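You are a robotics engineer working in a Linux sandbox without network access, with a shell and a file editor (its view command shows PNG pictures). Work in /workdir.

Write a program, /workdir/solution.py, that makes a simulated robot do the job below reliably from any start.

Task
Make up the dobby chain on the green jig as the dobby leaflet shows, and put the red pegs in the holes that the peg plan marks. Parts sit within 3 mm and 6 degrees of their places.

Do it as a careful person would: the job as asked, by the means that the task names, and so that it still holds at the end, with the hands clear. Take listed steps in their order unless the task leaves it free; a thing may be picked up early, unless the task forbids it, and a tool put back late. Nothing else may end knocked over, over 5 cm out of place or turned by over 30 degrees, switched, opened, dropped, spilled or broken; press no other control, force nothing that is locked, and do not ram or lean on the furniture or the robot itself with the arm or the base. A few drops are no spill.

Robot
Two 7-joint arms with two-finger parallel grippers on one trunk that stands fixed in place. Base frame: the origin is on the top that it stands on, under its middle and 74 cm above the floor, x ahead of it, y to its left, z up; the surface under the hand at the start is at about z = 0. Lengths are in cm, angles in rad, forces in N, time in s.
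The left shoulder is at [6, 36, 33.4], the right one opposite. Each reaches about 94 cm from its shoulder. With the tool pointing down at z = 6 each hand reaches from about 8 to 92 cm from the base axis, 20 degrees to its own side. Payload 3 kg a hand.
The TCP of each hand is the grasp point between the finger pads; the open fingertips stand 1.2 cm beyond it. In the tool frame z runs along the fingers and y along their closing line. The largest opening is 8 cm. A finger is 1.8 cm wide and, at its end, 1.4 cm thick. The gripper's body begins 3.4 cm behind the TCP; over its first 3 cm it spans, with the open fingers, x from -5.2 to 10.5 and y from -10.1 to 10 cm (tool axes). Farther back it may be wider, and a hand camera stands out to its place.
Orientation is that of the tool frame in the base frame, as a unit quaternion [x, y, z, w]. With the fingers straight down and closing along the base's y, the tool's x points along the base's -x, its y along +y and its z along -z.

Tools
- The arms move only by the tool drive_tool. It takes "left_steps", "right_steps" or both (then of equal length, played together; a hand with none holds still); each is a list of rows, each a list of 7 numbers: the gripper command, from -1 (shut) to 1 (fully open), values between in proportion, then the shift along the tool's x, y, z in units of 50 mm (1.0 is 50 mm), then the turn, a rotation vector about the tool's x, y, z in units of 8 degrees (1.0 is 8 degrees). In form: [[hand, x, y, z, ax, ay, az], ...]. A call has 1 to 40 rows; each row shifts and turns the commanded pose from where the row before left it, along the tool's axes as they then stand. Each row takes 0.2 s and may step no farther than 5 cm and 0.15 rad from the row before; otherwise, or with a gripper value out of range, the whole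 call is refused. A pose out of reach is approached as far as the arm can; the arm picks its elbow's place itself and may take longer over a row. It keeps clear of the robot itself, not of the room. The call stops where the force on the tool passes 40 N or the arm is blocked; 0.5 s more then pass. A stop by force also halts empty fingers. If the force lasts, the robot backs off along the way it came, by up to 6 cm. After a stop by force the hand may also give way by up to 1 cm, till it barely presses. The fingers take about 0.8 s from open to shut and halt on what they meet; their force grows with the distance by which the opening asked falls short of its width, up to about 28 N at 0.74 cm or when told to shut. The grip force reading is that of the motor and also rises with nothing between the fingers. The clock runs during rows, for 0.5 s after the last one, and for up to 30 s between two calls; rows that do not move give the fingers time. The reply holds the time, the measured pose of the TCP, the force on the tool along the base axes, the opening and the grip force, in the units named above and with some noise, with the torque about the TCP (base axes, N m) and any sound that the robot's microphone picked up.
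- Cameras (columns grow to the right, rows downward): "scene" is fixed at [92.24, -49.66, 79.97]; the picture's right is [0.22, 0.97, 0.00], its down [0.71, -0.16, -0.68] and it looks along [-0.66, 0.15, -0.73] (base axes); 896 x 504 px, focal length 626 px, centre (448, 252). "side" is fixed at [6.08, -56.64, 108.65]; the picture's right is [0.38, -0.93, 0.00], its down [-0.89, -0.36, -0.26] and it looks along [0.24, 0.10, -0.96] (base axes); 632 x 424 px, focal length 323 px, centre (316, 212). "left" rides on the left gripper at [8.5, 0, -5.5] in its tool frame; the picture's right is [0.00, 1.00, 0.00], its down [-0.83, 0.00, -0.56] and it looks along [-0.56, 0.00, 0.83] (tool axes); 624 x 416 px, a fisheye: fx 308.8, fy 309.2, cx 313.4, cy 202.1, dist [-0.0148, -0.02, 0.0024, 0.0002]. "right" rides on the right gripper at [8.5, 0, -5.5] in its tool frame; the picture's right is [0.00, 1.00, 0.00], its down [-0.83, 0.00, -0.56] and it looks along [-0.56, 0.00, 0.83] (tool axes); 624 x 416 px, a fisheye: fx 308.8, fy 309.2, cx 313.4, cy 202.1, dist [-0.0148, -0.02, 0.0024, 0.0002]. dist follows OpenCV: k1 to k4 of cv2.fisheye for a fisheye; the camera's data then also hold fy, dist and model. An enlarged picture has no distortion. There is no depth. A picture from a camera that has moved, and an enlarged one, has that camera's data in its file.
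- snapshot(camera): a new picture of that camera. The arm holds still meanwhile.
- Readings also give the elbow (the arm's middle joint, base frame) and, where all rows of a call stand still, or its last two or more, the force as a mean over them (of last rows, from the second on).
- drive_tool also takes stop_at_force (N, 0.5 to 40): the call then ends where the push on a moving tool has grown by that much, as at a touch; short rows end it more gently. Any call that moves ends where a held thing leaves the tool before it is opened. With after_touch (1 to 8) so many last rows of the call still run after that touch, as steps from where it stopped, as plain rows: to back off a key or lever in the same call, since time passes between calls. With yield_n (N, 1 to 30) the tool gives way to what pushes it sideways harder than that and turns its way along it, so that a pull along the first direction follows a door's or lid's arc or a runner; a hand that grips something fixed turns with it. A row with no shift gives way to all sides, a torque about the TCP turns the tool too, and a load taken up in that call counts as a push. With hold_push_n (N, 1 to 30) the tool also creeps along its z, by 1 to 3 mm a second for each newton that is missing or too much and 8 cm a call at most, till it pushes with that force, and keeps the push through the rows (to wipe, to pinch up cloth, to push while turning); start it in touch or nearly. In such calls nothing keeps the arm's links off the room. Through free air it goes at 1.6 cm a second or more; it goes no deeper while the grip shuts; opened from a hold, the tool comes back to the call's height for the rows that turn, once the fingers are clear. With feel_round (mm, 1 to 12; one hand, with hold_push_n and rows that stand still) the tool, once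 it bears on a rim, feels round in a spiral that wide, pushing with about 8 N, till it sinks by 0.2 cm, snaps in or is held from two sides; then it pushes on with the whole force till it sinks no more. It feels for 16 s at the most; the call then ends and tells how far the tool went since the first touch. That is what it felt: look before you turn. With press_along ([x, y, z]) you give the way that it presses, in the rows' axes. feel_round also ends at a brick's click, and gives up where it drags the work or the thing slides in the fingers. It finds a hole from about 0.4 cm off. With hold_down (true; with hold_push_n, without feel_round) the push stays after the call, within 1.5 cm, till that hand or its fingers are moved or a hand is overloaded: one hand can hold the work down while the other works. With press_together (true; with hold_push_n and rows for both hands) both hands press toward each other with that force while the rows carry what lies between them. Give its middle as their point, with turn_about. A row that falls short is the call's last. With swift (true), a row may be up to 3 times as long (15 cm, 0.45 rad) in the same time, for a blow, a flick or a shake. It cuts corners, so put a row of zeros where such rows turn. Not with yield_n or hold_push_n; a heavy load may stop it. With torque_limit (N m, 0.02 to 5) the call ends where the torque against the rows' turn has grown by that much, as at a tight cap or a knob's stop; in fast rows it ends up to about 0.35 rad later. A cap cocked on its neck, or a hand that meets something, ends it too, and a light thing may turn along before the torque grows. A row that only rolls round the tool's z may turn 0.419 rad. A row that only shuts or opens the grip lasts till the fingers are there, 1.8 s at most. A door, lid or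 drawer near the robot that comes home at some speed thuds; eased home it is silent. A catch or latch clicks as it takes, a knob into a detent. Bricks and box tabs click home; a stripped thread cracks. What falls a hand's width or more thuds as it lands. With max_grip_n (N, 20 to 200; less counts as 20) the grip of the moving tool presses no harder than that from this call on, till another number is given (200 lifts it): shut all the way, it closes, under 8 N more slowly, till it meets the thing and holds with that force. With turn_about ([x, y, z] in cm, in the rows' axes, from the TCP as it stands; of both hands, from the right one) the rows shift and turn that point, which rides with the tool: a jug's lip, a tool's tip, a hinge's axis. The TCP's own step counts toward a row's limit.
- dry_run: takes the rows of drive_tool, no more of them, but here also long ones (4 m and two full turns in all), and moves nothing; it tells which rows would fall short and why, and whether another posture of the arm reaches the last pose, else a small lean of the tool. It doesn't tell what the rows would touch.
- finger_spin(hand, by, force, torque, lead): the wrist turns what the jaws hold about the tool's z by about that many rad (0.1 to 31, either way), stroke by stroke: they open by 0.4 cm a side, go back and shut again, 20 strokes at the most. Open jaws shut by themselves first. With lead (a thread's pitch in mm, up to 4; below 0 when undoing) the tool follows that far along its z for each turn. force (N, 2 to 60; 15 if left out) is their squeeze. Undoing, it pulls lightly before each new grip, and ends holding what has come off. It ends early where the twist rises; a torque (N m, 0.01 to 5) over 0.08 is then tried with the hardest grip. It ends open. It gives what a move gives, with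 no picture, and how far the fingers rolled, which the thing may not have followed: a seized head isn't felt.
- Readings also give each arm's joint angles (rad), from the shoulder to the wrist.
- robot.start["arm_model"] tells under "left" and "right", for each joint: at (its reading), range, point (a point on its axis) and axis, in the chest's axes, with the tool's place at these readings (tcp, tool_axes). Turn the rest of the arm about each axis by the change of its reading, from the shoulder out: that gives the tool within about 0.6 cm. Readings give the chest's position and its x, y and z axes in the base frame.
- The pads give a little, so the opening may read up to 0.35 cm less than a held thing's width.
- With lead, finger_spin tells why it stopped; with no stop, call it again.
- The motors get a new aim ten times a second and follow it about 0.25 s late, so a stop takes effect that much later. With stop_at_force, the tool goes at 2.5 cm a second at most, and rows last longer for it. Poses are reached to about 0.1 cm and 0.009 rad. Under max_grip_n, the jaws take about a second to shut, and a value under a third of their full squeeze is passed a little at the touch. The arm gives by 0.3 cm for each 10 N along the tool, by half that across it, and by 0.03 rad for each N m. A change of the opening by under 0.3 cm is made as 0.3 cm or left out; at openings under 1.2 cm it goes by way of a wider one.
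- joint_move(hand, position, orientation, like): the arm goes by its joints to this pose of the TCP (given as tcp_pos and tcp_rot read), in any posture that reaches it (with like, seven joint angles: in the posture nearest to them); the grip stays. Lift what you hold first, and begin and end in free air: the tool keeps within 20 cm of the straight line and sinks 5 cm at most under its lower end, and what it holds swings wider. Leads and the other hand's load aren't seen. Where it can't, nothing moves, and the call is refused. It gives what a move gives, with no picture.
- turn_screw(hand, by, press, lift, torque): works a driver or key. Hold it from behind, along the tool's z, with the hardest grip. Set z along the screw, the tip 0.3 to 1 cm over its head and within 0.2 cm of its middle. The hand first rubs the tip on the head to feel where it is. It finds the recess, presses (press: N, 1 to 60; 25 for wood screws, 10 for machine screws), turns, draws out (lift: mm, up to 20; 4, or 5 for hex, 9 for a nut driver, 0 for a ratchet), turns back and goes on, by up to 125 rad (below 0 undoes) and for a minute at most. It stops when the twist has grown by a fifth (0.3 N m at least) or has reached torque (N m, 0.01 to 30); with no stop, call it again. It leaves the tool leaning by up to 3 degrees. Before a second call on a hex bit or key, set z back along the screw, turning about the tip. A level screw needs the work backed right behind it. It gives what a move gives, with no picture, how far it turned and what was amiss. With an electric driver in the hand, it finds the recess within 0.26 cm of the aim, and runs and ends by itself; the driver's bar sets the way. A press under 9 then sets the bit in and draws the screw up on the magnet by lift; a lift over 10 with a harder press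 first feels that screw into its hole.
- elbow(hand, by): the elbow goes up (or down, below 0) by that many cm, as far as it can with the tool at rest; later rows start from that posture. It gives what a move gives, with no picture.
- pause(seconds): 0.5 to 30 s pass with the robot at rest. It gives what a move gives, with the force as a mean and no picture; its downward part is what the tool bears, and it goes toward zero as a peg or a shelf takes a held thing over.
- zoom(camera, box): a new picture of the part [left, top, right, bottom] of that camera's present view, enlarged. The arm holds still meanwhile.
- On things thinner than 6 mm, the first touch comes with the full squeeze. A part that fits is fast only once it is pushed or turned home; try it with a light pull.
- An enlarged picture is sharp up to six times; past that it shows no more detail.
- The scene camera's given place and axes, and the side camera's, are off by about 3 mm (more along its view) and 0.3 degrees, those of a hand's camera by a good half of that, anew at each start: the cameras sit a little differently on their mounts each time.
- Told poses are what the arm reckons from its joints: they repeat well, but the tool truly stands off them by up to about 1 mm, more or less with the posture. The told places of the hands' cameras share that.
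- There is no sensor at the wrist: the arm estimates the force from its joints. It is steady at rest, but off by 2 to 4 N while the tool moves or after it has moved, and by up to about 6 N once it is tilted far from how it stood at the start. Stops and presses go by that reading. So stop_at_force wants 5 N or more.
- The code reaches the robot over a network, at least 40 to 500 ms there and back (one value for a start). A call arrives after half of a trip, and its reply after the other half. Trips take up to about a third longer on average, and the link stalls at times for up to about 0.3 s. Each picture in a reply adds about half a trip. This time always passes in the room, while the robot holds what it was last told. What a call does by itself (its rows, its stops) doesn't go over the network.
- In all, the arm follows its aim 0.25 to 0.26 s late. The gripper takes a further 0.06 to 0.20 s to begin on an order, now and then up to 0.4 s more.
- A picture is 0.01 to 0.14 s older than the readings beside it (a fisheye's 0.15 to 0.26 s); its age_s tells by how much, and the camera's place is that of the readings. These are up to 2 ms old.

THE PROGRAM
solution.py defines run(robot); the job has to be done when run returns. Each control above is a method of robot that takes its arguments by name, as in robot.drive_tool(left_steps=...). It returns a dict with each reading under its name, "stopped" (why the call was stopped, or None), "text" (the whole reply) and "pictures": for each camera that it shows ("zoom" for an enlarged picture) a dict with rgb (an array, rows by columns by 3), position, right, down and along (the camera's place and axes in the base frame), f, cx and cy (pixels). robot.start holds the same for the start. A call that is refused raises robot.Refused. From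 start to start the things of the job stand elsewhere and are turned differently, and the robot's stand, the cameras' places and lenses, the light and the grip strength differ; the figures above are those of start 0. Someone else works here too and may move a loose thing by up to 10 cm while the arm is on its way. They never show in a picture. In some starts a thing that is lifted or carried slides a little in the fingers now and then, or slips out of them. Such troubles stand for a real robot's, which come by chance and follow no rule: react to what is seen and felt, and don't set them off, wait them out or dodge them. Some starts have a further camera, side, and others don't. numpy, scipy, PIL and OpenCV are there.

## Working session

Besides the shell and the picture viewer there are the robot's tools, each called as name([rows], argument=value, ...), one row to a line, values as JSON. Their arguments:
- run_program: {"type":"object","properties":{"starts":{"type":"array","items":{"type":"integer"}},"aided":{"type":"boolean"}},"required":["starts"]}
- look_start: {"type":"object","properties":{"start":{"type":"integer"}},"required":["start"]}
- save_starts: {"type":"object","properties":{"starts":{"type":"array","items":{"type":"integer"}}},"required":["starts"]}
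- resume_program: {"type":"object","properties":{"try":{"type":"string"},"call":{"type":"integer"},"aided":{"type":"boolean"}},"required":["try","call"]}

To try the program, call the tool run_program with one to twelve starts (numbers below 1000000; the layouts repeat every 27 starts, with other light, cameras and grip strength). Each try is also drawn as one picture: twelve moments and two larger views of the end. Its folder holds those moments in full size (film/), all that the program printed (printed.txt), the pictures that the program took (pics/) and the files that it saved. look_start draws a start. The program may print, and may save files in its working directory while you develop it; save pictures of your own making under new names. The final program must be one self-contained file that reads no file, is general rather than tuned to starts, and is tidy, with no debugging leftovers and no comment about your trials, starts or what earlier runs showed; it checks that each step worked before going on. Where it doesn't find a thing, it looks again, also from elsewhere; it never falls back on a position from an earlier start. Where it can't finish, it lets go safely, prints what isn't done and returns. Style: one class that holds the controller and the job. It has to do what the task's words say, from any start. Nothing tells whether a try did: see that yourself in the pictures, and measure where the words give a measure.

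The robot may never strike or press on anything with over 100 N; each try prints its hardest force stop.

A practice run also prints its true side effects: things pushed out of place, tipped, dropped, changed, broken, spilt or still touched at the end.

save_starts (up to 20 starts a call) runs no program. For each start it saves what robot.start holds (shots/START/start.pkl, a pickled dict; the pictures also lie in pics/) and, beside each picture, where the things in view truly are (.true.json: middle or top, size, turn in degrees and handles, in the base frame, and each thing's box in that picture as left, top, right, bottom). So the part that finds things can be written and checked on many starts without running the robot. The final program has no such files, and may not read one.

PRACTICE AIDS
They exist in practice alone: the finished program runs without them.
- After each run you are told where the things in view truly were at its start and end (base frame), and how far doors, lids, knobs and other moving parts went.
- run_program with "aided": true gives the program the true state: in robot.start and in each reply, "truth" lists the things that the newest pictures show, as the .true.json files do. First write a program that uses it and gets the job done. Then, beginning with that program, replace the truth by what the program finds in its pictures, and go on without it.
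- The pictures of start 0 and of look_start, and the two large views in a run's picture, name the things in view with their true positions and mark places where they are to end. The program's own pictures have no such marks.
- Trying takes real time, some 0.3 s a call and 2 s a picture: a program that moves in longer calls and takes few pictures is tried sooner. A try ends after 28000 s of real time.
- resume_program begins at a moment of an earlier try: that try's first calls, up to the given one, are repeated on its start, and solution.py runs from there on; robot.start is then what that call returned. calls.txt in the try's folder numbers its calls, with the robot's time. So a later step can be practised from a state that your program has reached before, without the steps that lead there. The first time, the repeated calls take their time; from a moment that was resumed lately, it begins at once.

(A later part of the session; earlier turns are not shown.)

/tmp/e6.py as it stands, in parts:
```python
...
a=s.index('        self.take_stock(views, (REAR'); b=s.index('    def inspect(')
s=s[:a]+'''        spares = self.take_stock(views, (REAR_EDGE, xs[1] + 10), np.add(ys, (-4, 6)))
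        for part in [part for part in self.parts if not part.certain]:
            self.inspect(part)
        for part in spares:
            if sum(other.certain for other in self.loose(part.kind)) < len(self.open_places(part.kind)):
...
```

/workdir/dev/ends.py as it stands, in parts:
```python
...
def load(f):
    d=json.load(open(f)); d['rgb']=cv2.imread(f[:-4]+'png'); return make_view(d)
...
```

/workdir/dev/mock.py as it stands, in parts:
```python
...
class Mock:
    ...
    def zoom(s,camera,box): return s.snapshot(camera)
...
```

```bash
cd /workdir && cat src/65_seeing.py && cat src/80_job.py
```

```text
    # ------------------------------------------------------------ looking

    def raw_picture(self, hand, point=None, radius=None):
        """A picture from a hand at rest, enlarged to this radius round a point if one is given."""
        self.call("pause", seconds=0.5)
        if point is None:
            self.lens[hand] = self.call("snapshot", camera=hand)["pictures"][hand]
            return make_view(self.lens[hand])
        lens, camera = make_view(self.lens[hand]), self.tool(hand) @ CAMERA_MOUNT
        lens.origin, lens.axes = camera[:3, 3], camera[:3, :3].T
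        size = np.array(lens.rgb.shape[1::-1])
        half = np.clip(lens.focal[0] * radius / np.linalg.norm(point - lens.origin), 52, 170)
        centre = np.clip(project(lens, point), half + 1, size - half - 1)
        corners = np.r_[centre - half, centre + half].round().astype(int).tolist()
        return make_view(self.call("zoom", camera=hand, box=corners)["pictures"]["zoom"])

    def develop(self, hand, view, tool):
        view.origin = view.origin - tool[:3, :3] @ self.camera_error[hand]
        view.smooth = cv2.GaussianBlur(view.rgb.astype(np.float32), (0, 0), 0.7)
        view.maps = colour_maps(view.rgb, self.cast[hand])
        view.blocks = hand_blocks(tool, self.width(hand))
        view.balls = np.vstack([whole_arm(OTHER[hand], self.posture(OTHER[hand])),
                                whole_arm(hand, self.posture(hand))[:24]])
        return view

    def picture(self, hand, point=None, radius=None):
        view = self.raw_picture(hand, point, radius)
        return self.develop(hand, view, self.tool(hand))

    def face(self, point, distance, leans=(0, 15, 30), sides=range(0, 360, 45), hands=None):
        """Point the camera of whichever hand gets there easily at a spot; returns that hand."""
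        point = np.array(point, float)
        tools = camera_poses(point, distance, leans, sides)
        for some, hand in product((tools[:5], tools[5:]), hands or (self.active, OTHER[self.active])):
            for tool in some:
                for posture in self.free_postures(hand, tool, COARSE_HAND)[:1]:
                    arms = np.vstack([whole_arm(OTHER[hand], PARKED), whole_arm(hand, posture)[:len(ARM_BALLS)]])
                    blind = hidden((tool @ CAMERA_MOUNT)[:3, 3], point[None], FIXTURES[1:], arms)[0]
                    if awkwardness(posture)[0] < 2.5 and not blind and self.reach(hand, posture):
                        self.open_wide(hand)
                        return hand
        return None

    def views_of(self, *aims):
        """Pictures for aims of a point, a distance, an enlargement's radius and perhaps leans and sides."""
        views = []
        for point, distance, radius, *bearing in aims:
            hand = self.face(point, distance, *bearing)
            if hand:
                views.append(self.picture(hand, np.array(point) if radius else None, radius))
        return views

    def calibrate(self, hand):
        """Learn a camera's colour cast from the table and its place from the finger pads."""
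        shots = []
        for x, y in ((26, 0), (26, -12), (30, -24)):
            if self.face(carry(MIRROR[hand], [(x, y, 0)])[0], 36, hands=[hand]):
                shots.append((self.raw_picture(hand), self.tool(hand)))
        if not shots:
            raise RuntimeError(f"the {hand} camera can't be brought over the table")
        self.cast[hand] = np.median([table_hue(view.rgb) for view, _ in shots], 0)
        for view, tool in shots:
            self.develop(hand, view, tool)
            view.origin, view.axes = carry(inverse(tool), [view.origin])[0], view.axes @ tool[:3, :3]
            view.blocks = view.balls = ()
        pads = fit([view for view, _ in shots], np.eye(4), PADS, (0.3, 0.3, 0.3, 0, 0, 0), (0.6, 0.25, 0.12))
        if pads.quality > 0.35:
            self.camera_error[hand] = pads.pose[:3, 3] - PAD_OFFSET[hand] * X

    def locate_jig(self):
        for y in (-22, 10, -45):
            rough = find_jig(self.views_of(((30, y, 0), 60, None)))
            if rough is not None:
                top = rough[:3, 3] + (0, 0, 1.8)
                views = self.views_of((top, 30, None), (top, 30, 15))
                found = fit(views, rough, MODELS["jig"], (1, 1, 0, 0, 0, 3), (1.5, 0.5, 0.2))
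                if found.quality > 0.27:
                    return found.pose
        raise RuntimeError("the green jig was not found")

    def read_plan(self, plan):
        middle = carry(plan, PLAN_MARKS).mean(0)
        front = yaw_of(plan) + 180
        for distance, side in ((34, 0), (40, 15), (30, -15)):
            for view in self.views_of((middle, distance, 14, (50, 40, 30), (front + side, front - 20, front + 20))):
                found = fit([view], plan, MODELS["plan"], (0.5, 0.5, 0, 0, 0, 2), (1.0, 0.4))
                marks = read_marks(view, found.pose)
                if marks is not None:
                    return marks
        raise RuntimeError("the peg plan could not be read")

    def obstacles(self, but=()):
        """Boxes for the table and everything on it but some parts."""
        parts = [part for part in self.parts if not any(part is other for other in but)]
        return FIXTURES + self.tall + self.low + body(*parts)

    def supports(self):
        lags = [b for part in self.parts if part.kind == "lag" for b in moved(part.pose, [box(np.eye(4), LAG_HALF)])
                if abs(part.pose[2, 2]) > 0.9]
        return [b for b in self.low if b.half[:2].min() > 1.05] + lags

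    def blind_spot_views(self, views, xs, ys):
        """Further pictures, of what these views leave unseen within some limits."""
        grid = chart(views, xs, ys, 1.0, FIXTURES[1:] + self.tall)
        blind = (sum(grid.weights) < 0.5) & (box_distance(grid.points + (0, 0, 2), FIXTURES[1:] + self.tall) > 1)
        more = []
        for _ in range(10):
            if not blind.any():
                break
            spot = grid.points.reshape(-1, 3)[np.argmax(blind * ndimage.uniform_filter(1.0 * blind, 7))]
            blind &= np.linalg.norm(grid.points - spot, axis=-1) > 5
            for view in self.views_of((spot + (0, 0, 1), 32, None, (0, 15, 30, 42))):
                blind &= chart([view], xs, ys, 1.0, FIXTURES[1:] + self.tall).weights[0] < 0.3
                more.append(view)
        return more

    def survey(self, margin):
        """Look over the table, so much beyond the usual, and list the parts on it and in the chain."""
        x, y = self.jig[:2, 3]
        spots = carry(self.jig, np.c_[SURVEY_SPOTS, np.zeros(len(SURVEY_SPOTS))])
        spots[:, :2] += self.random.uniform(-3, 3, 2)
        views = self.views_of(*[(spot, 34, None) for spot in spots])
        cards = find_cards(views, self.jig)
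        if len(cards) == len(CARD_SIZES):
            self.tall = [b for name, pose in cards.items() for b in moved(pose, BODIES[name])] + neighbours(y)
        xs, ys = (max(x - 31 - margin, REAR_EDGE), x + 19 + margin), (y - 53 - margin, y + 46 + margin)
        views += self.blind_spot_views(views, xs, ys)
        self.low = moved(self.jig, BODIES["jig"])
        self.low += [b for pose in find_racks(views, self.jig) for b in moved(pose, BODIES["rack"])]
        if not self.places:
            if "plan" not in cards:
                raise RuntimeError("the peg plan was not found")
            self.places = chain_places(self.jig, self.read_plan(cards["plan"]))
        spares = self.take_stock(views, (REAR_EDGE, xs[1] + 10), np.add(ys, (-4, 6)))
        for part in [part for part in self.parts if not part.certain]:
            self.inspect(part)
        for part in spares:
            if sum(other.certain for other in self.loose(part.kind)) < len(self.open_places(part.kind)):
                self.parts.append(part)
                self.inspect(part)

    def take_stock(self, views, xs, ys):
        """List the parts that these views show within some limits; returns the next best guesses."""
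        known, self.parts, spares = [part for part in self.parts if part.certain], [], []
        for kind in KINDS:
            places = [place for place in self.places if place.kind == kind]
            boxes, supports = self.obstacles()[1:], self.supports()
            grid = chart(views, xs, ys, 0.3 if kind == "lag" else 0.2, boxes, supports)
            label = moved(self.jig, [block((-11.4, -8.6), (-10.5, 10.5), (-1, 3))] if kind == "link" else [])
            poses = [place.pose for place in places] + resting_poses(grid, kind, len(places) + 10, label)
            reaches = (1.5, 0.7, 0.3) if kind == "lag" else (0.7, 0.3)
            matches = [match(facing(views, pose, boxes), kind, pose, (0.5, 0.5, 0.15, 0, 0, 8), reaches, boxes)
                       for pose in poses]
            for found in matches:
                found.part = next((part for part in known if part.kind == kind and unmoved(part, found.pose)), None)
                found.quality *= 1.5 if found.part else 1
            for rank, found in enumerate(distinct(kind, matches, len(places) + 2, 0.22, self.tall)):
                plain = (kind != "link" and found.quality > 0.45 and found.pose[2, 2] > 0.9
                         and lowest(kind, found.pose) < 0.3)
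                fresh = Record(kind=kind, pose=settled(kind, found.pose, supports), place=None, certain=plain)
                (self.parts if rank < len(places) else spares).append(found.part or fresh)
        return spares

    def inspect(self, part, stray=2.0):
        """Look closely, from three sides, at how a part lies; forget it if it isn't there within stray."""
        kind, (x, y, z) = part.kind, part.pose[:3, 3]
        distance, radius = (30, 11 + stray) if kind == "lag" else (22, 2 + stray)
        views = self.views_of(*[((x, y, z), distance, radius, *bearing) for bearing in (
            ((0, 15, 30),), ((32, 20), (90, 45, 135)), ((32, 20), (-90, -45, -135)))])
        boxes = self.obstacles(but=[part])[1:]
        span = radius + 1
        supports = [b for b in self.supports() if not np.allclose(b.pose, part.pose)]
        grid = chart(views, (x - span, x + span), (y - span, y + span), 0.2, boxes, supports)
        poses = [part.pose] + [pose for pose in resting_poses(grid, kind, 2) if np.hypot(*pose[:2, 3] - (x, y)) < stray]
        level = [match(views, kind, pose, (0.5, 0.5, 0.1, 0, 0, 12), (1.0, 0.6, 0.4), boxes) for pose in poses]
        level.sort(key=lambda found: -found.quality)
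        poses = [found.pose for found in level] + [found.pose @ lean for found in level[:2] for lean in LEANS[kind]]
        askew = [match(views, kind, pose, (0.5, 0.5, 0.5, 15, 15, 12), (1.0, 0.6, 0.4), boxes) for pose in poses]
        corners = np.vstack([each.corners for each in MODELS[kind]])
        for found in level + askew:
            sunk = box_distance(carry(found.pose, corners), boxes).min() < -0.5
            if sunk and not any(sits_in(place, found.pose) for place in self.open_places(kind)):
                found.quality *= 0.75
        for found in askew:
            propped = clearance(found.pose, PART_BALLS[kind], boxes) < 0.3 and lowest(kind, found.pose) > -0.3
            found.quality *= 0.85 * propped
        best = distinct(kind, level + askew, 1, 0.3, self.tall)
        if not best:
            self.forget(part)
            return
        part.pose, part.certain = settled(kind, best[0].pose, supports), best[0].quality > 0.4
        part.place = next((place for place in self.open_places(kind) if sits_in(place, part.pose)), None)

    def forget(self, part):
        self.parts = [other for other in self.parts if other is not part]

    def open_places(self, kind):
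        return [place for place in self.places
                if place.kind == kind and not any(part.place is place for part in self.parts)]

    # ------------------------------------------------------------ handling a part

    def holds(self, hand):
        return self.load[hand] is not None and self.width(hand) > 0.5

    def must(self, hand, goal, step=2.5, **guard):
        if not self.line(hand, goal, step, **guard):
            raise RuntimeError(f"the {hand} hand was stopped on its way")

    def approach(self, hand, over, step=2.5, **guard):
        """Go to a pose over the work and note the way back."""
        self.way_out[hand] = [self.tool(hand)]
        self.must(hand, over, step, **guard)
        self.way_out[hand].insert(0, over)

    def back_off(self, hand):
        """Leave the work along the way that the hand came."""
        while self.way_out[hand]:
            self.line(hand, self.way_out[hand].pop(0), 1.5)

    def grip(self, hand, kind, pose, width):
        """Shut the fingers on a part that is believed to be at this pose."""
        self.set_fingers(hand, 0.0)
        if not -0.25 < self.width(hand) - width < 0.35:
            found = self.width(hand)
            self.set_fingers(hand, min(max(found, width) + 0.6, 8.0))
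            raise RuntimeError(f"the {hand} hand closed on {found:.1f} cm instead of a {kind}")
        self.load[hand] = Record(kind=kind, pose=inverse(pose) @ self.tool(hand), width=width, penalty=0.0)

    def release(self, hand, slack):
        self.set_fingers(hand, min(self.width(hand) + slack, 8.0))
        self.load[hand] = None

    def held(self, hand):
        return self.tool(hand) @ inverse(self.load[hand].pose)

    def gauge(self, hand, view=None):
        """Check that the part is still held, and measure in a picture how it sits in the fingers."""
        load = self.load[hand]
        if view is None:
            view = self.picture(hand, *(() if load.kind == "lag" else (self.held(hand)[:3, 3], 3.5)))
        if not self.holds(hand):
            raise RuntimeError(f"a {load.kind} slipped out of the {hand} hand")
        found = held_part(view, self.tool(hand), load)
        if found is not None:
            load.pose = inverse(found) @ self.tool(hand)

    def pick(self, part, stance):
        hand, kind = stance.hand, part.kind
        self.travel(hand, stance.posture)
        self.open_wide(hand)
        view = self.picture(hand, *(() if kind == "lag" else (part.pose[:3, 3], 5)))
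        found = match([view], kind, part.pose, (0.4, 0.4, 0, 0, 0, 5), (0.8, 0.3, 0.15), self.obstacles(but=[part])[1:])
        if found.quality < (0.17 if kind == "link" else 0.3):
            raise RuntimeError(f"a {kind} is no longer where it was seen")
        moved_by = found.pose @ inverse(part.pose)
        tool, over = moved_by @ stance.tool, moved_by @ stance.over
        self.set_fingers(hand, stance.opening + stance.gap)
        self.approach(hand, over)
        self.must(hand, tool, 0.4, stop_at_force=8)
        self.grip(hand, kind, tool @ stance.skew @ inverse(tool) @ found.pose, stance.grasp.width)
        self.forget(part)
        self.back_off(hand)
        self.gauge(hand)

    def push(self, part, stance):
        """Draw a part along with a fingertip or the held lag, pressing lightly where that has come down on it."""
        hand = stance.hand
        self.setbacks.insert(0, (hand, stance.tool))
        self.travel(hand, stance.posture)
        if self.load[hand]:
            self.gauge(hand)
        else:
            self.open_wide(hand)
        self.approach(hand, stance.over, 1.5, stop_at_force=10)
        self.line(hand, stance.tool, 0.2, stop_at_force=6)
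        start = shift(z=-0.12 * bool(self.reading["stopped"])) @ self.tool(hand)
        self.line(hand, start)
        self.line(hand, shift(*stance.draw) @ start, 0.4, stop_at_force=12)
        self.way_out[hand][0] = shift(z=3.8) @ self.tool(hand)
        self.back_off(hand)
        part.pose, part.certain = shift(*0.6 * stance.draw) @ part.pose, False
        if self.load[hand]:
            self.rest(hand)
        self.inspect(part, 2 + 0.55 * np.linalg.norm(stance.draw))

    def hand_over(self, giver, meeting):
        taker, load = OTHER[giver], self.load[giver]
        self.travel(giver, meeting.offer)
        planned = self.held(giver)
        self.gauge(giver)
        way, spin = difference(planned, self.held(giver))
        if np.linalg.norm(way) > 0.5 or np.linalg.norm(spin) > 0.2:
            return giver
        self.set_fingers(taker, meeting.grasp.width + 1.2)
        self.travel(taker, meeting.wait, alone=False)
        tool = self.held(giver) @ meeting.grasp.pose
        self.way_out[taker] = [tool @ shift(z=-STAND_OFF)]
        self.must(taker, tool @ shift(z=-3))
        self.must(taker, tool, 0.4, stop_at_force=8)
        self.grip(taker, load.kind, self.held(giver), meeting.grasp.width)
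        self.way_out[taker], self.way_out[giver] = [], [self.tool(giver) @ shift(z=-STAND_OFF)]
        self.release(giver, 1.0)
        self.back_off(giver)
        self.travel(giver, PARKED, alone=False)
        self.gauge(taker)
        return taker

    def sight(self, hand, place, target):
        """Where the held part has to end, from one picture of it and of its place.

        The target stands as it is where the picture shows too little of the holes.
        """
        kind = place.kind
        view = self.picture(hand, *(() if kind == "lag" else ((self.held(hand) + target)[:3, 3] / 2, 5.5)))
        self.gauge(hand, view)
        boxes = body(*[part for part in self.parts if part.kind != "lag"]) + moved(self.held(hand), BODIES[kind])
        planned, seen = [], []
        for slot, spot in place.holes:
            lag = fit([view], slot, LAG_TOP, (0.2, 0.2, 0.1, 0, 0, 0.4), (0.5, 0.2, 0.08), boxes)
            if lag.count > 40 and lag.quality < 0.2:
                raise RuntimeError("a lag is not to be seen in its slot")
            if lag.count > 20 and lag.quality > 0.35:
                planned.append(carry(slot, [spot])[0])
                seen.append(carry(lag.pose, [spot])[0])
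        if seen:
            yaw = np.arcsin(np.cross(unit(planned[-1] - planned[0]), unit(seen[-1] - seen[0]))[2])
            target = shift(*np.mean(seen, 0) - np.mean(planned, 0)) @ place.pose @ turn("z", np.degrees(yaw))
        return aligned(kind, target, self.held(hand))

    def insert(self, hand, stance):
        place, load = stance.place, self.load[hand]
        kind, depth = place.kind, SEAT_DEPTH[place.kind]
        self.travel(hand, stance.posture)
        target = self.sight(hand, place, place.pose)
        way, spin = difference(stance.tool, target @ load.pose)
        if np.linalg.norm(way) > 0.8 or np.linalg.norm(spin) > 0.2:
            return False
        self.approach(hand, shift(z=3.8) @ target @ load.pose)
        for _ in range(3):
            self.must(hand, shift(z=depth + 0.6) @ target @ load.pose, 0.5, stop_at_force=10)
            target = self.sight(hand, place, target)
            self.line(hand, shift(z=depth + 0.2) @ target @ load.pose, 0.2, stop_at_force=8)
            self.line(hand, shift(z=-0.3) @ target @ load.pose, 0.2, stop_at_force=8)
            if self.held(hand)[2, 3] - target[2, 3] > 0.4 * depth:
                self.call("drive_tool", **{f"{hand}_steps": [[-1, 0, 0, 0, 0, 0, 0]] * 4}, hold_push_n=8, feel_round=4,
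                          press_along=(-self.tool(hand)[2, :3]).tolist())
            if self.held(hand)[2, 3] - target[2, 3] < 0.4 * depth:
                break
        else:
            raise RuntimeError(f"a {kind} would not go into its place")
        self.way_out[hand][0] = shift(z=3.8) @ self.tool(hand)
        self.release(hand, 0.4 if kind == "lag" else 0.55)
        self.back_off(hand)
        self.set_fingers(hand, 8.0)
        view = self.picture(hand, *(() if kind == "lag" else (target[:3, 3], 4)))
        found = match([view], kind, target, (0.15, 0.15, 0.15, 0, 0, 1), (0.6, 0.25, 0.12), self.obstacles()[1:])
        sure = found.quality > 0.32 and sits_in(place, found.pose)
        part = Record(kind=kind, pose=place.pose, place=place if sure else None, certain=sure)
        self.parts.append(part)
        if not sure:
            self.inspect(part, 3.0)
        if not part.place:
            raise RuntimeError(f"a {kind} does not sit in its place")
        return True

    def rest(self, hand):
        """Lay the held part on a clear spot of the table and look how it has come to lie."""
        load, stance = self.load[hand], self.choose_rest(hand)
        tips = carry(stance.tool, finger_balls(stance.opening)[:, :3])[:, 2].min()
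        self.travel(hand, stance.posture)
        self.approach(hand, stance.over, 1.0, stop_at_force=10)
        self.line(hand, shift(z=max(-0.15, 0.15 - tips)) @ stance.tool, 0.25, stop_at_force=6)
        pose = settled(load.kind, self.held(hand), self.supports())
        part = Record(kind=load.kind, pose=pose, place=None, certain=False)
        self.release(hand, 1.0)
        self.back_off(hand)
        self.parts.append(part)
        self.inspect(part, 3.0)

    def deliver(self, hand):
        """Seat the held part, by way of the other hand where its grasp won't do, or rest it for a new grasp."""
        for _ in range(5):
            load, self.known = self.load[hand], {}
            seat = self.way_on(hand, load.kind, load, "seat")
            meeting = None if seat else self.way_on(hand, load.kind, load, "pass")
            if meeting:
                hand = self.hand_over(hand, meeting)
            elif not seat:
                break
            elif self.insert(hand, seat):
                return
        self.rest(hand)

    # ------------------------------------------------------------ the job

    def clear_hands(self):
        """Come away from the work and put down whatever the hands hold."""
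        for hand in HANDS:
            if self.load[hand] and not self.holds(hand):
                self.release(hand, 1.2)
            self.back_off(hand)
        for hand in HANDS:
            if self.load[hand]:
                self.rest(hand)

    def let_go(self, hand):
        """The last resort: lower a held part as far as the hand and arm stay clear, and open."""
        start, posture = self.tool(hand), self.posture(hand)
        for tool in between(start, shift(z=-lowest(self.load[hand].kind, self.held(hand))) @ start, 30):
            posture = follow(hand, posture, tool)
            if not (clearance(tool, hand_balls(self.width(hand) + 1), self.obstacles()) > 0
                    and np.isfinite(posture).all() and self.room(hand, posture, PALM_BALLS, close=True) > 0):
                break
            self.way_out[hand] = [tool, start]
        if self.way_out[hand]:
            self.line(hand, self.way_out[hand].pop(0), 0.3, stop_at_force=6)
        self.release(hand, 1.0)

    def prepare(self):
        for hand in HANDS:
            tool = self.tool(hand)
            if tool[0, 3] > 30 and tool[2, 3] < 38 and not self.cast:
                self.line(hand, shift(-4, 0, 42 - tool[2, 3]) @ tool, 4)
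        for hand in reversed(HANDS):
            if hand not in self.cast:
                self.calibrate(hand)
        self.jig = self.locate_jig()

    def move(self, part, stance, finish):
        """Pick a part and finish with it; a grasp that comes to grief is shunned from then on."""
        self.setbacks.append((stance.hand, stance.tool))
        part.certain = False
        self.pick(part, stance)
        finish(stance.hand)
        self.setbacks.pop()

    def set_aside(self, part):
        """Move a part to a clear spot of the table; tells whether it could be taken hold of."""
        self.known = {}
        stance = self.plan_pick(part, "rest", self.obstacles(but=[part]))
        if stance:
            self.move(part, stance, self.rest)
        return stance is not None

    def nudge(self, part, on_top):
        """Draw a part out with a fingertip; tells whether there was a way to."""
        if on_top and part.kind == "link" and part.pose[2, 2] < -0.5:
            return False
        boxes = self.obstacles(but=[part])
        stance = self.cheapest(HANDS, part.kind, nudge_options(part.kind, part.pose, boxes, on_top), boxes)
        if stance:
            self.push(part, stance)
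        return stance is not None

    def take_out(self, part, within):
        """Take a lag near a part out of the chain again; tells whether that was done."""
        stack = self.lightest_stack(part, within)
        return bool(stack) and all(self.set_aside(other) for other in stack)

    def rake(self, part):
        """Sweep a part out with the end of a lag, if need be one from the chain; tells whether that was done."""
        def onward(hand, grasp):
            return self.plan_rake(hand, grasp, part, strokes)

        def sweep_out(hand):
            stance = onward(hand, self.load[hand])
            if not stance:
                raise RuntimeError("the lag is held in a way that won't do for raking")
            self.push(part, stance)

        small = [other for other in self.loose("link", "peg") if other is not part]
        strokes = rake_strokes(part.kind, part.pose, self.obstacles(but=self.loose(*KINDS)),
                               body(*small))
        if part.kind == "lag" or not strokes or not any(onward(*pair) for pair in product(HANDS, RAKE_GRASPS)):
            return False
        if not self.loose("lag"):
            self.take_out(part, np.inf)
        for lag in self.loose("lag"):
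            stance = self.plan_pick(lag, "rest", self.obstacles(but=[lag]), onward)
            if stance:
                self.move(lag, stance, sweep_out)
                return True
        return False

    def loosen(self, part):
        """Clear the ground round a part that is hard to reach and try one remedy; tells whether there was one.

        A remedy that has brought no gain at this spot lets the others go first.
        """
        def times_in_vain(name):
            return sum(tried == name and np.linalg.norm((pose - part.pose)[:2, 3]) < 3 for tried, pose in self.in_vain)

        remedies = {"push": lambda: self.nudge(part, False), "drag": lambda: self.nudge(part, True),
                    "rake": lambda: self.rake(part), "make room": lambda: self.take_out(part, 2)}
        for other in self.loose("link", "peg"):
            if other is not part and clearance(other.pose, PART_BALLS[other.kind], body(part)) < 3.5:
                self.set_aside(other)
        for name in sorted(remedies, key=times_in_vain):
            before = self.leeway_of(part)
            self.in_vain.append((name, part.pose))
            if remedies[name]():
                if not any(other is part for other in self.parts):
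                    raise RuntimeError(f"a {part.kind} got out of sight")
                if self.leeway_of(part) > before + 0.2:
                    self.in_vain.pop()
                return True
        return False

    def dislodge(self, part, needed=lambda part: True):
        """Set a part aside, loosening it first for as long as that is needed; tells whether that worked."""
        for _ in range(9):
            if not needed(part) or self.set_aside(part):
                return True
            if not self.loosen(part):
                break
        return False

    def make_chain(self):
        """Fill the open places in the leaflet's order: lags, links, pegs."""
        for part in self.loose(*KINDS):
            if part.certain and self.failures(part) % 3 == 2:
                self.setbacks.append((None, part.pose))
                self.loosen(part)
            if part.certain:
                self.dislodge(part, self.stranded)
        for _ in range(2 * sum(self.missing().values()) + 2):
            if not self.missing():
                break
            kind = next(iter(self.missing()))
            if not self.loose(kind):
                raise RuntimeError(f"no loose {kind} is to be seen")
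            plan = self.next_pick(kind)
            if plan:
                (part, stance), before = plan, self.missing()
                self.move(part, stance, self.deliver)
                if self.missing() == before:
                    self.let_downs.append(stance.grasp)
            elif not any(self.dislodge(part) for part in self.loose(kind)):
                raise RuntimeError(f"no way was found to take hold of a {kind}")

    def missing(self):
        return {kind: len(self.open_places(kind)) for kind in KINDS if self.open_places(kind)}

    def work(self):
        """Survey and build in turns, till a survey finds the chain complete or nothing helps."""
        troubles = RuntimeError, ValueError, self.robot.Refused
        fewest, patience = np.inf, 0
        while patience < 8:
            patience += 1
            try:
                self.clear_hands()
                if self.jig is None:
                    self.prepare()
                self.survey(8 if self.places and len(self.parts) < len(self.places) else 0)
                if not self.missing():
                    break
                if sum(self.missing().values()) < fewest:
                    fewest, patience = sum(self.missing().values()), 0
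                self.make_chain()
            except troubles as trouble:
                print(f"Setback: {trouble}.")
        for last in (False, True):
            try:
                for hand in HANDS:
                    if last and self.load[hand]:
                        self.let_go(hand)
                self.clear_hands()
                for hand in (self.active, OTHER[self.active]):
                    self.travel(hand, PARKED, alone=False)
                break
            except troubles as trouble:
                print(f"Setback while parking: {trouble}.")
        if not self.places:
            print("Not done: the chain was not begun.")
        elif self.missing():
            print("Not done, still to be placed:", ", ".join(f"{n} {kind}(s)" for kind, n in self.missing().items()))
        else:
            print("The chain is made up and pegged.")


def run(robot):
    DobbyChain(robot).work()
```

```bash
cd /workdir && cat dev/plain.py dev/r1.py dev/r2.py dev/aim.py dev/pics.py dev/ends.py; cat runs/039_start135/printed.txt; cat runs/039_start134/printed.txt
```

```text
exec(open('/workdir/dev/d3.py').read())
import json
def pview(run,n,cast=None):
    f=glob.glob(f'/workdir/runs/{run}/pics/{n:03d}_*.json')[0]; d=json.load(open(f)); d['rgb']=np.ascontiguousarray(cv2.imread(f[:-4]+'png')[...,::-1]); v=make_view(d)
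    if cast is None: return v
    v.smooth=cv2.GaussianBlur(v.rgb.astype(np.float32),(0,0),0.7); v.maps=colour_maps(v.rgb,cast); v.blocks=(); v.balls=(); v.n=n
    return v
def snaps(run,hand): return sorted(int(os.path.basename(f).split('_')[0]) for f in glob.glob(f'/workdir/runs/{run}/pics/*_{hand}.json'))
def pcast(run,hand): return np.median([table_hue(pview(run,n).rgb) for n in [m for m in snaps(run,hand) if m][:3]],0)
exec(open('/workdir/dev/plain.py').read())
ROLL=[shift(z=0.65)@turn('x',a)@shift(z=-0.65) for a in (0,90,180,270)]
run='039_start134'; jig=shift(33.5,7); marks=np.zeros((4,6),bool); places=chain_places(jig,marks)
boxes=FIXTURES[1:]+moved(jig,BODIES['jig'])+body(*places[:4])
casts={h:pcast(run,h) for h in HANDS}; print(casts)
P=shift(29.1,-2.6,3.4)
for h in HANDS:
    v=pview(run,460,casts[h]); f=match([v],'link',P,(0.15,0.15,0.15,0,0,1),(0.6,0.25,0.12),boxes)
    print(h,f'{f.quality:.2f}',f.pose[:3,3],[round(pin_evidence([v],f.pose@r,boxes),1) for r in ROLL])
V=[pview(run,n,casts[h]) for h in HANDS for n in snaps(run,h) if n>936]
for p in places[4:]:
    W=facing(V,p.pose,boxes); f=match(W,'link',p.pose,(0.5,0.5,0.15,0,0,8),(0.7,0.3),boxes)
    print(len(W),f'{f.quality:.2f}',f.pose[:3,3],[round(pin_evidence(W,f.pose@r,boxes),1) for r in ROLL])
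rows=[]
for name in sorted(os.path.basename(d) for d in glob.glob('/workdir/runs/03[56]_start*')):
    L=runlog(name)
    for f in L.fits:
        if f.name!='link' or f.views[0]<0: continue
        kindof={0.15:'check',0.4:'pick',0.2:'held',0.5:'inspect'}[round(float(f.freedom[0]),2)]
        if kindof=='pick' and f.freedom[1]==0.1: continue
        if kindof=='inspect' and f.freedom[3]: continue
        tr=[t for t in L.views[f.views[0]]['truth'] if t['name']=='brass link' and np.linalg.norm(np.array(t['centre'])-f.result[:3,3])<0.35]
        if not tr: continue
        tilt=np.degrees(np.arccos(np.clip(f.result[2,2],-1,1)))
        if abs(tilt-tr[0].get('tilt',0))>15: continue
        W=[view(name,n) for n in f.views]
        e=[pin_evidence(W,f.result@r,f.boxes) for r in ROLL]
        rows.append((kindof,e[0]-e[2],e[0]-max(e[1:]),name,f.n,np.round(e,1)))
    _C.clear()
for k in ('check','pick','held','inspect'):
    R=[r for r in rows if r[0]==k]
    print(k,len(R),'old',np.percentile([r[1] for r in R],(0,1,5,25,50,90)),'new',np.percentile([r[2] for r in R],(0,1,5,25,50,90)))
    for r in sorted(R,key=lambda r:r[2])[:5]: print('    ',r[3:])
exec(open('/workdir/dev/d3.py').read())
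import re
np.set_printoptions(precision=2,suppress=True,linewidth=200)
pts=lattice(np.linspace(-10.8,10.8,109),np.linspace(-1.3,1.3,14),(-0.9,0,0.9))
for name in sys.argv[1:]:
    L=runlog(name); lines=open(f'/workdir/runs/{name}/dbg.txt').read().split('\n')
    inpush=False
    for l in lines:
        if re.match(r'\[\d+\] push (left|right)',l): inpush=True; print(l[:130])
        if re.match(r'\[\d+\] (rest|inspect|survey)',l): inpush=False
        m=re.match(r'\[(\d+)\]\s+drive (\w+) (\d+) (\{.*\})?\s*\[([^\]]*)\] w ([\d.]+) F \[([^\]]*)\] t [\d.]+ ?(.*)',l)
        if inpush and m:
            n=int(m[1]); v=L.views[max(k for k in L.views if k<n)]
            if v['load'] is None: continue
            tool=v['tool'].copy(); tool[:3,3]=np.array(m[5].split(),float)
            P=carry(tool@inverse(v['load'].pose),pts); d=np.linalg.norm(P[:,:2]-(6,-36),axis=1); i=d.argmin()
            print('   ',n,m[4],'near',P[i],'r %.2f'%d[i],'bearing %.0f'%np.degrees(np.arctan2(P[i,1]+36,P[i,0]-6)),'w',m[6],'F',m[7],'STOP' if m[8] else '')
# aim.py RUN x y z radius: the pictures of a plain try whose middle shows a point
import sys,glob,json,os,numpy as np
d='/workdir/runs/'+sys.argv[1]; P=np.array(list(map(float,sys.argv[2:5]))); r=float(sys.argv[5])
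out=[]
for f in sorted(glob.glob(d+'/pics/*zoom.json'),key=lambda f:int(os.path.basename(f).split('_')[0])):
    j=json.load(open(f)); o=np.array(j['position']); a=np.array(j['along']); w=P-o
    if np.linalg.norm(w-a*(w@a))<r: out.append(f"{os.path.basename(f).split('_')[0]}({w@a:.0f})")
print(' '.join(out))
# pics.py RUN n n ... : montage of a plain try's pictures
import sys,glob,cv2,numpy as np
d='/workdir/runs/'+sys.argv[1]; T=[]
for n in sys.argv[2:]:
    f=glob.glob(f'{d}/pics/{int(n):03d}_*.png')[0]; im=cv2.imread(f); s=400/max(im.shape[:2]); im=cv2.resize(im,None,fx=s,fy=s,interpolation=cv2.INTER_AREA)
    t=np.zeros((400,400,3),np.uint8); t[:im.shape[0],:im.shape[1]]=im[:400,:400]; cv2.putText(t,n,(4,18),0,0.6,(0,255,255),2); T.append(t)
T+=[0*T[0]]*(-len(T)%3)
cv2.imwrite('/workdir/dev/v.png',np.vstack([np.hstack(T[i:i+3]) for i in range(0,len(T),3)]))
# ends.py RUN: rectified top views of the jig from the last survey of each try -> dev/v.png
import sys,glob,json,os,re,numpy as np,cv2
sys.path.insert(0,'/workdir')
exec(open('/workdir/src/10_head.py').read()); exec(open('/workdir/src/20_robot.py').read()); exec(open('/workdir/src/30_camera.py').read())
def load(f):
    d=json.load(open(f)); d['rgb']=cv2.imread(f[:-4]+'png'); return make_view(d)
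def flat(v,x,y,z,half=14,n=320):
    a=np.linspace(half,-half,n); P=np.stack(np.broadcast_arrays(x+a[:,None],y+a[None,:],z),-1)
    return sample(v.rgb,project(v,P))
tiles=[]
for d in sorted(glob.glob(f'/workdir/runs/{sys.argv[1]}_start{sys.argv[2] if len(sys.argv)>2 else "*"}'),key=lambda s:int(s.split('start')[1])):
    fs=sorted([f for f in glob.glob(d+'/pics/*.json') if re.search(r'_(left|right)\.json',f)],key=lambda f:int(os.path.basename(f).split('_')[0]))[-20:]
    num=lambda f:int(os.path.basename(f).split('_')[0]); fs=[f for f in fs if num(f)>num(fs[-1])-90]
    best=None
    for f in fs[::-1]:
        v=load(f)
        for x,y in [(33.5,yy) for yy in (12,7,2,-3,-23,-33,-43)]+[(28.5,12),(28.5,7)]:
            aim=v.origin-v.axes[2]*v.origin[2]/v.axes[2,2]
            if np.hypot(aim[0]-x,aim[1]-y)<5.5 and -v.axes[2,2]>0.8:
                im=flat(v,x,y,2.0).astype(int); g=((im[...,1]>im[...,2]+8)&(im[...,1]>im[...,0]+8))
                edge=np.zeros(g.shape,bool); edge[:,22:34]=edge[:,-34:-22]=True; edge[:60]=edge[-60:]=False; top=np.zeros(g.shape,bool); top[54:66,40:-40]=True
                s=g[edge].mean()+g[top].mean()
                if best is None or s>best[0]+0.15*(f!=best[1]): best=(s,f,x,y)
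    _,f,x,y=best; im=flat(load(f),x,y,3.8)
    cv2.putText(im,d.split('start')[1]+' #'+os.path.basename(f).split('_')[0],(4,16),0,0.55,(0,255,255),2); tiles.append(im)
tiles+=[0*tiles[0]]*(-len(tiles)%4)
cv2.imwrite('/workdir/dev/v.png',np.vstack([np.hstack(tiles[i:i+4]) for i in range(0,len(tiles),4)]))
Setback: the left hand closed on 0.0 cm instead of a peg.
Setback: the left hand closed on 0.0 cm instead of a peg.
Setback: a lag is not to be seen in its slot.
Setback: a lag is not to be seen in its slot.
Setback: a lag is not to be seen in its slot.
Setback: a lag is not to be seen in its slot.
Setback: a lag is not to be seen in its slot.
Setback: a lag is not to be seen in its slot.
Setback: a lag is not to be seen in its slot.
Setback: a lag is not to be seen in its slot.
Setback: a lag is not to be seen in its slot.
Setback: a lag is not to be seen in its slot.
Setback: a peg does not sit in its place.
Setback: a peg is no longer where it was seen.
Setback: a peg does not sit in its place.
Setback: the right hand was stopped on its way.
Setback: the right hand was stopped on its way.
The chain is made up and pegged.
Setback: a link does not sit in its place.
The chain is made up and pegged.
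```

```bash
cd /workdir && head -5 runs/039_start135/calls.txt; ls runs/039_start135/ runs/039_start135/film; ls runs/039_start135/pics/*.png | wc -l; python3 - <<'E'
import glob,json,os,numpy as np
d='/workdir/runs/039_start135'
out=[]
for f in sorted(glob.glob(d+'/pics/*zoom.json'),key=lambda f:int(os.path.basename(f).split('_')[0])):
    j=json.load(open(f)); o=np.array(j['position']); a=np.array(j['along']); t=(4-o[2])/a[2]; p=o+t*a
    out.append(f"{os.path.basename(f).split('_')[0]}:({p[0]:.0f},{p[1]:.0f})d{t:.0f}")
print(' '.join(out))
E
```

```text
1 1.1 s drive_tool
2 3.1 s joint_move
3 4.4 s pause
4 4.7 s snapshot
5 6.4 s joint_move
runs/039_start135/:
calls.txt
film
film.png
pics
printed.txt
solution.py

runs/039_start135/film:
00_0s.png
01_72s.png
02_199s.png
03_423s.png
04_830s.png
05_1145s.png
06_1732s.png
07_2370s.png
08_3085s.png
09_3601s.png
10_4204s.png
11_4736s.png
564
037:(33,-34)d28 088:(60,-62)d40 091:(59,-63)d46 095:(15,-65)d20 098:(15,-64)d19 102:(14,-65)d19 106:(20,-44)d19 109:(21,-42)d19 113:(20,-44)d19 116:(18,-52)d19 122:(18,-51)d19 127:(18,-53)d19 131:(20,-67)d20 134:(20,-66)d19 137:(19,-68)d19 141:(46,-67)d19 145:(46,-66)d19 148:(46,-68)d19 152:(28,-77)d20 155:(27,-77)d19 158:(27,-78)d19 163:(48,-76)d20 166:(47,-76)d20 169:(47,-77)d20 173:(35,-75)d20 176:(35,-74)d20 179:(35,-75)d20 183:(19,-32)d18 186:(19,-32)d18 191:(19,-34)d18 201:(23,-35)d17 259:(15,-65)d20 262:(15,-64)d19 265:(14,-65)d19 268:(20,-67)d20 271:(20,-66)d19 275:(19,-68)d19 278:(17,-52)d19 283:(18,-51)d19 288:(17,-53)d19 291:(28,-77)d20 294:(27,-77)d19 297:(27,-78)d19 301:(19,-32)d18 304:(19,-32)d18 309:(19,-34)d18 318:(21,-35)d17 375:(20,-67)d19 378:(20,-66)d19 381:(19,-68)d19 384:(17,-52)d19 388:(18,-51)d19 394:(17,-53)d19 397:(28,-77)d20 400:(27,-77)d19 403:(27,-78)d19 406:(18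,-32)d19 409:(19,-32)d18 413:(19,-34)d18 434:(18,-30)d19 438:(18,-29)d19 445:(19,-31)d19 452:(22,-31)d15 461:(23,-31)d15 473:(37,3)d19 476:(36,4)d19 479:(36,2)d18 607:(15,-50)d17 615:(15,-50)d17 621:(34,-43)d17 625:(34,-43)d12 633:(34,-43)d17 637:(16,-40)d18 645:(16,-40)d18 649:(33,-29)d18 653:(34,-28)d13 661:(33,-29)d18 665:(15,-63)d16 673:(15,-63)d16 678:(36,-24)d16 682:(35,-23)d11 690:(36,-24)d16 694:(45,-66)d16 702:(45,-66)d16 705:(32,-43)d16 709:(30,-43)d11 717:(32,-43)d16 721:(27,-78)d16 729:(27,-78)d16 733:(27,-24)d16 737:(26,-23)d11 745:(27,-24)d16 748:(19,-66)d16 756:(19,-66)d16 761:(28,-43)d16 766:(26,-42)d11 774:(28,-43)d16 780:(33,3)d17 788:(33,3)d17 792:(28,-6)d35 796:(42,-29)d8 805:(29,-6)d34 809:(42,-45)d17 817:(42,-45)d17 821:(39,-35)d17 825:(37,-34)d12 833:(39,-35)d17 836:(42,-36)d17 844:(42,-36)d17 847:(34,-32)d17 852:(33,-32)d12 860:(34,-32)d17 863:(49,-76)d16 871:(49,-76)d16 876:(36,-34)d16 880:(34,-36)d11 888:(36,-34)d16 892:(36,-75)d16 901:(36,-75)d16 905:(36,-41)d16 909:(34,-38)d11 917:(36,-41)d16 920:(35,-40)d22 923:(35,-40)d22 926:(35,-40)d22 929:(48,-37)d16 937:(48,-37)d16 945:(32,-29)d16 949:(29,-29)d11 965:(33,1)d20 968:(33,1)d20 971:(33,0)d20 1025:(25,-48)d17 1033:(25,-48)d17 1041:(30,-29)d17 1045:(28,-29)d12 1054:(30,-29)d17 1057:(34,1)d16 1065:(34,1)d16 1073:(32,-33)d16 1089:(33,1)d20 1092:(33,1)d20 1095:(33,0)d20 1138:(27,-83)d16 1146:(27,-83)d16 1154:(31,-33)d16 1169:(37,-3)d20 1172:(37,-3)d20 1175:(37,-4)d20 1216:(27,-33)d29 1219:(26,-33)d29 1222:(27,-34)d29 1225:(38,-3)d16 1233:(38,-3)d16 1241:(32,-33)d16 1256:(37,-3)d20 1259:(37,-3)d20 1262:(37,-4)d20 1306:(48,-42)d16 1314:(48,-42)d16 1321:(31,-33)d16 1336:(29,-3)d20 1339:(29,-3)d20 1343:(29,-4)d20 1389:(30,-3)d16 1397:(29,-3)d16 1405:(31,-33)d16 1421:(29,-3)d20 1424:(29,-3)d20 1427:(29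,-4)d20 1468:(44,-29)d16 1477:(44,-29)d16 1485:(31,-33)d16 1500:(39,3)d20 1503:(39,3)d20 1506:(39,2)d20 1558:(40,3)d16 1566:(39,3)d16 1573:(31,-33)d16 1584:(39,3)d20 1587:(39,3)d20 1590:(39,2)d20 1633:(40,3)d16 1641:(40,3)d16 1649:(31,-33)d16 1663:(39,3)d20 1666:(39,3)d20 1669:(39,2)d20 1716:(33,1)d16 1724:(33,1)d16 1732:(31,-33)d16 1736:(30,-29)d11 1744:(31,-32)d16 1748:(31,-32)d22 1751:(31,-32)d22 1754:(31,-32)d22 1757:(29,-3)d16 1765:(29,-3)d16 1773:(28,-26)d16 1777:(24,-27)d11 1794:(33,1)d20 1797:(33,1)d20 1800:(33,0)d20 1848:(27,-33)d29 1851:(26,-33)d29 1854:(27,-34)d29 1857:(33,1)d16 1865:(33,1)d16 1874:(27,-26)d16 1878:(24,-28)d11 1884:(25,-27)d11 1893:(27,-26)d16 1897:(27,-26)d22 1900:(27,-26)d22 1903:(27,-26)d22 1945:(29,-26)d20 1948:(29,-25)d20 1951:(29,-26)d20 1958:(29,-24)d16 2004:(27,-33)d29 2007:(26,-33)d29 2010:(27,-34)d29 2013:(29,-25)d20 2016:(29,-25)d20 2019:(29,-26)d20 2022:(30,-24)d16 2030:(30,-24)d16 2037:(17,-42)d31 2041:(28,-25)d10 2049:(17,-43)d31 2053:(27,-26)d22 2056:(27,-26)d22 2059:(27,-26)d22 2131:(27,-26)d22 2134:(27,-26)d22 2137:(27,-26)d22 2141:(18,-98)d19 2144:(17,-97)d18 2149:(37,-3)d16 2157:(37,-3)d16 2165:(27,-26)d16 2186:(33,1)d20 2189:(33,1)d20 2192:(33,0)d20 2262:(27,-26)d22 2265:(27,-26)d22 2268:(27,-26)d22 2272:(18,-98)d19 2275:(17,-97)d18 2283:(39,3)d16 2291:(39,3)d16 2299:(28,-26)d17 2320:(37,-3)d20 2323:(37,-3)d20 2326:(37,-4)d20 2398:(17,-28)d19 2401:(17,-27)d19 2404:(18,-29)d19 2408:(21,-33)d17 2416:(21,-33)d17 2427:(27,-0)d19 2430:(27,0)d18 2433:(27,-1)d18 2437:(27,4)d17 2445:(27,4)d17 2449:(27,-53)d36 2453:(27,-25)d8 2461:(27,-53)d36 2464:(34,0)d16 2472:(34,0)d16 2476:(27,-27)d16 2480:(26,-24)d11 2488:(27,-27)d17 2491:(37,-2)d17 2499:(36,-2)d17 2503:(29,-37)d17 2507:(26,-40)d12 2515:(29,-37)d17
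```

```bash
cd /workdir && python3 dev/pics.py 039_start135 1073 1154 1241 1321 1405 1732 1736 1744 1773
```

```text
(no output)
```

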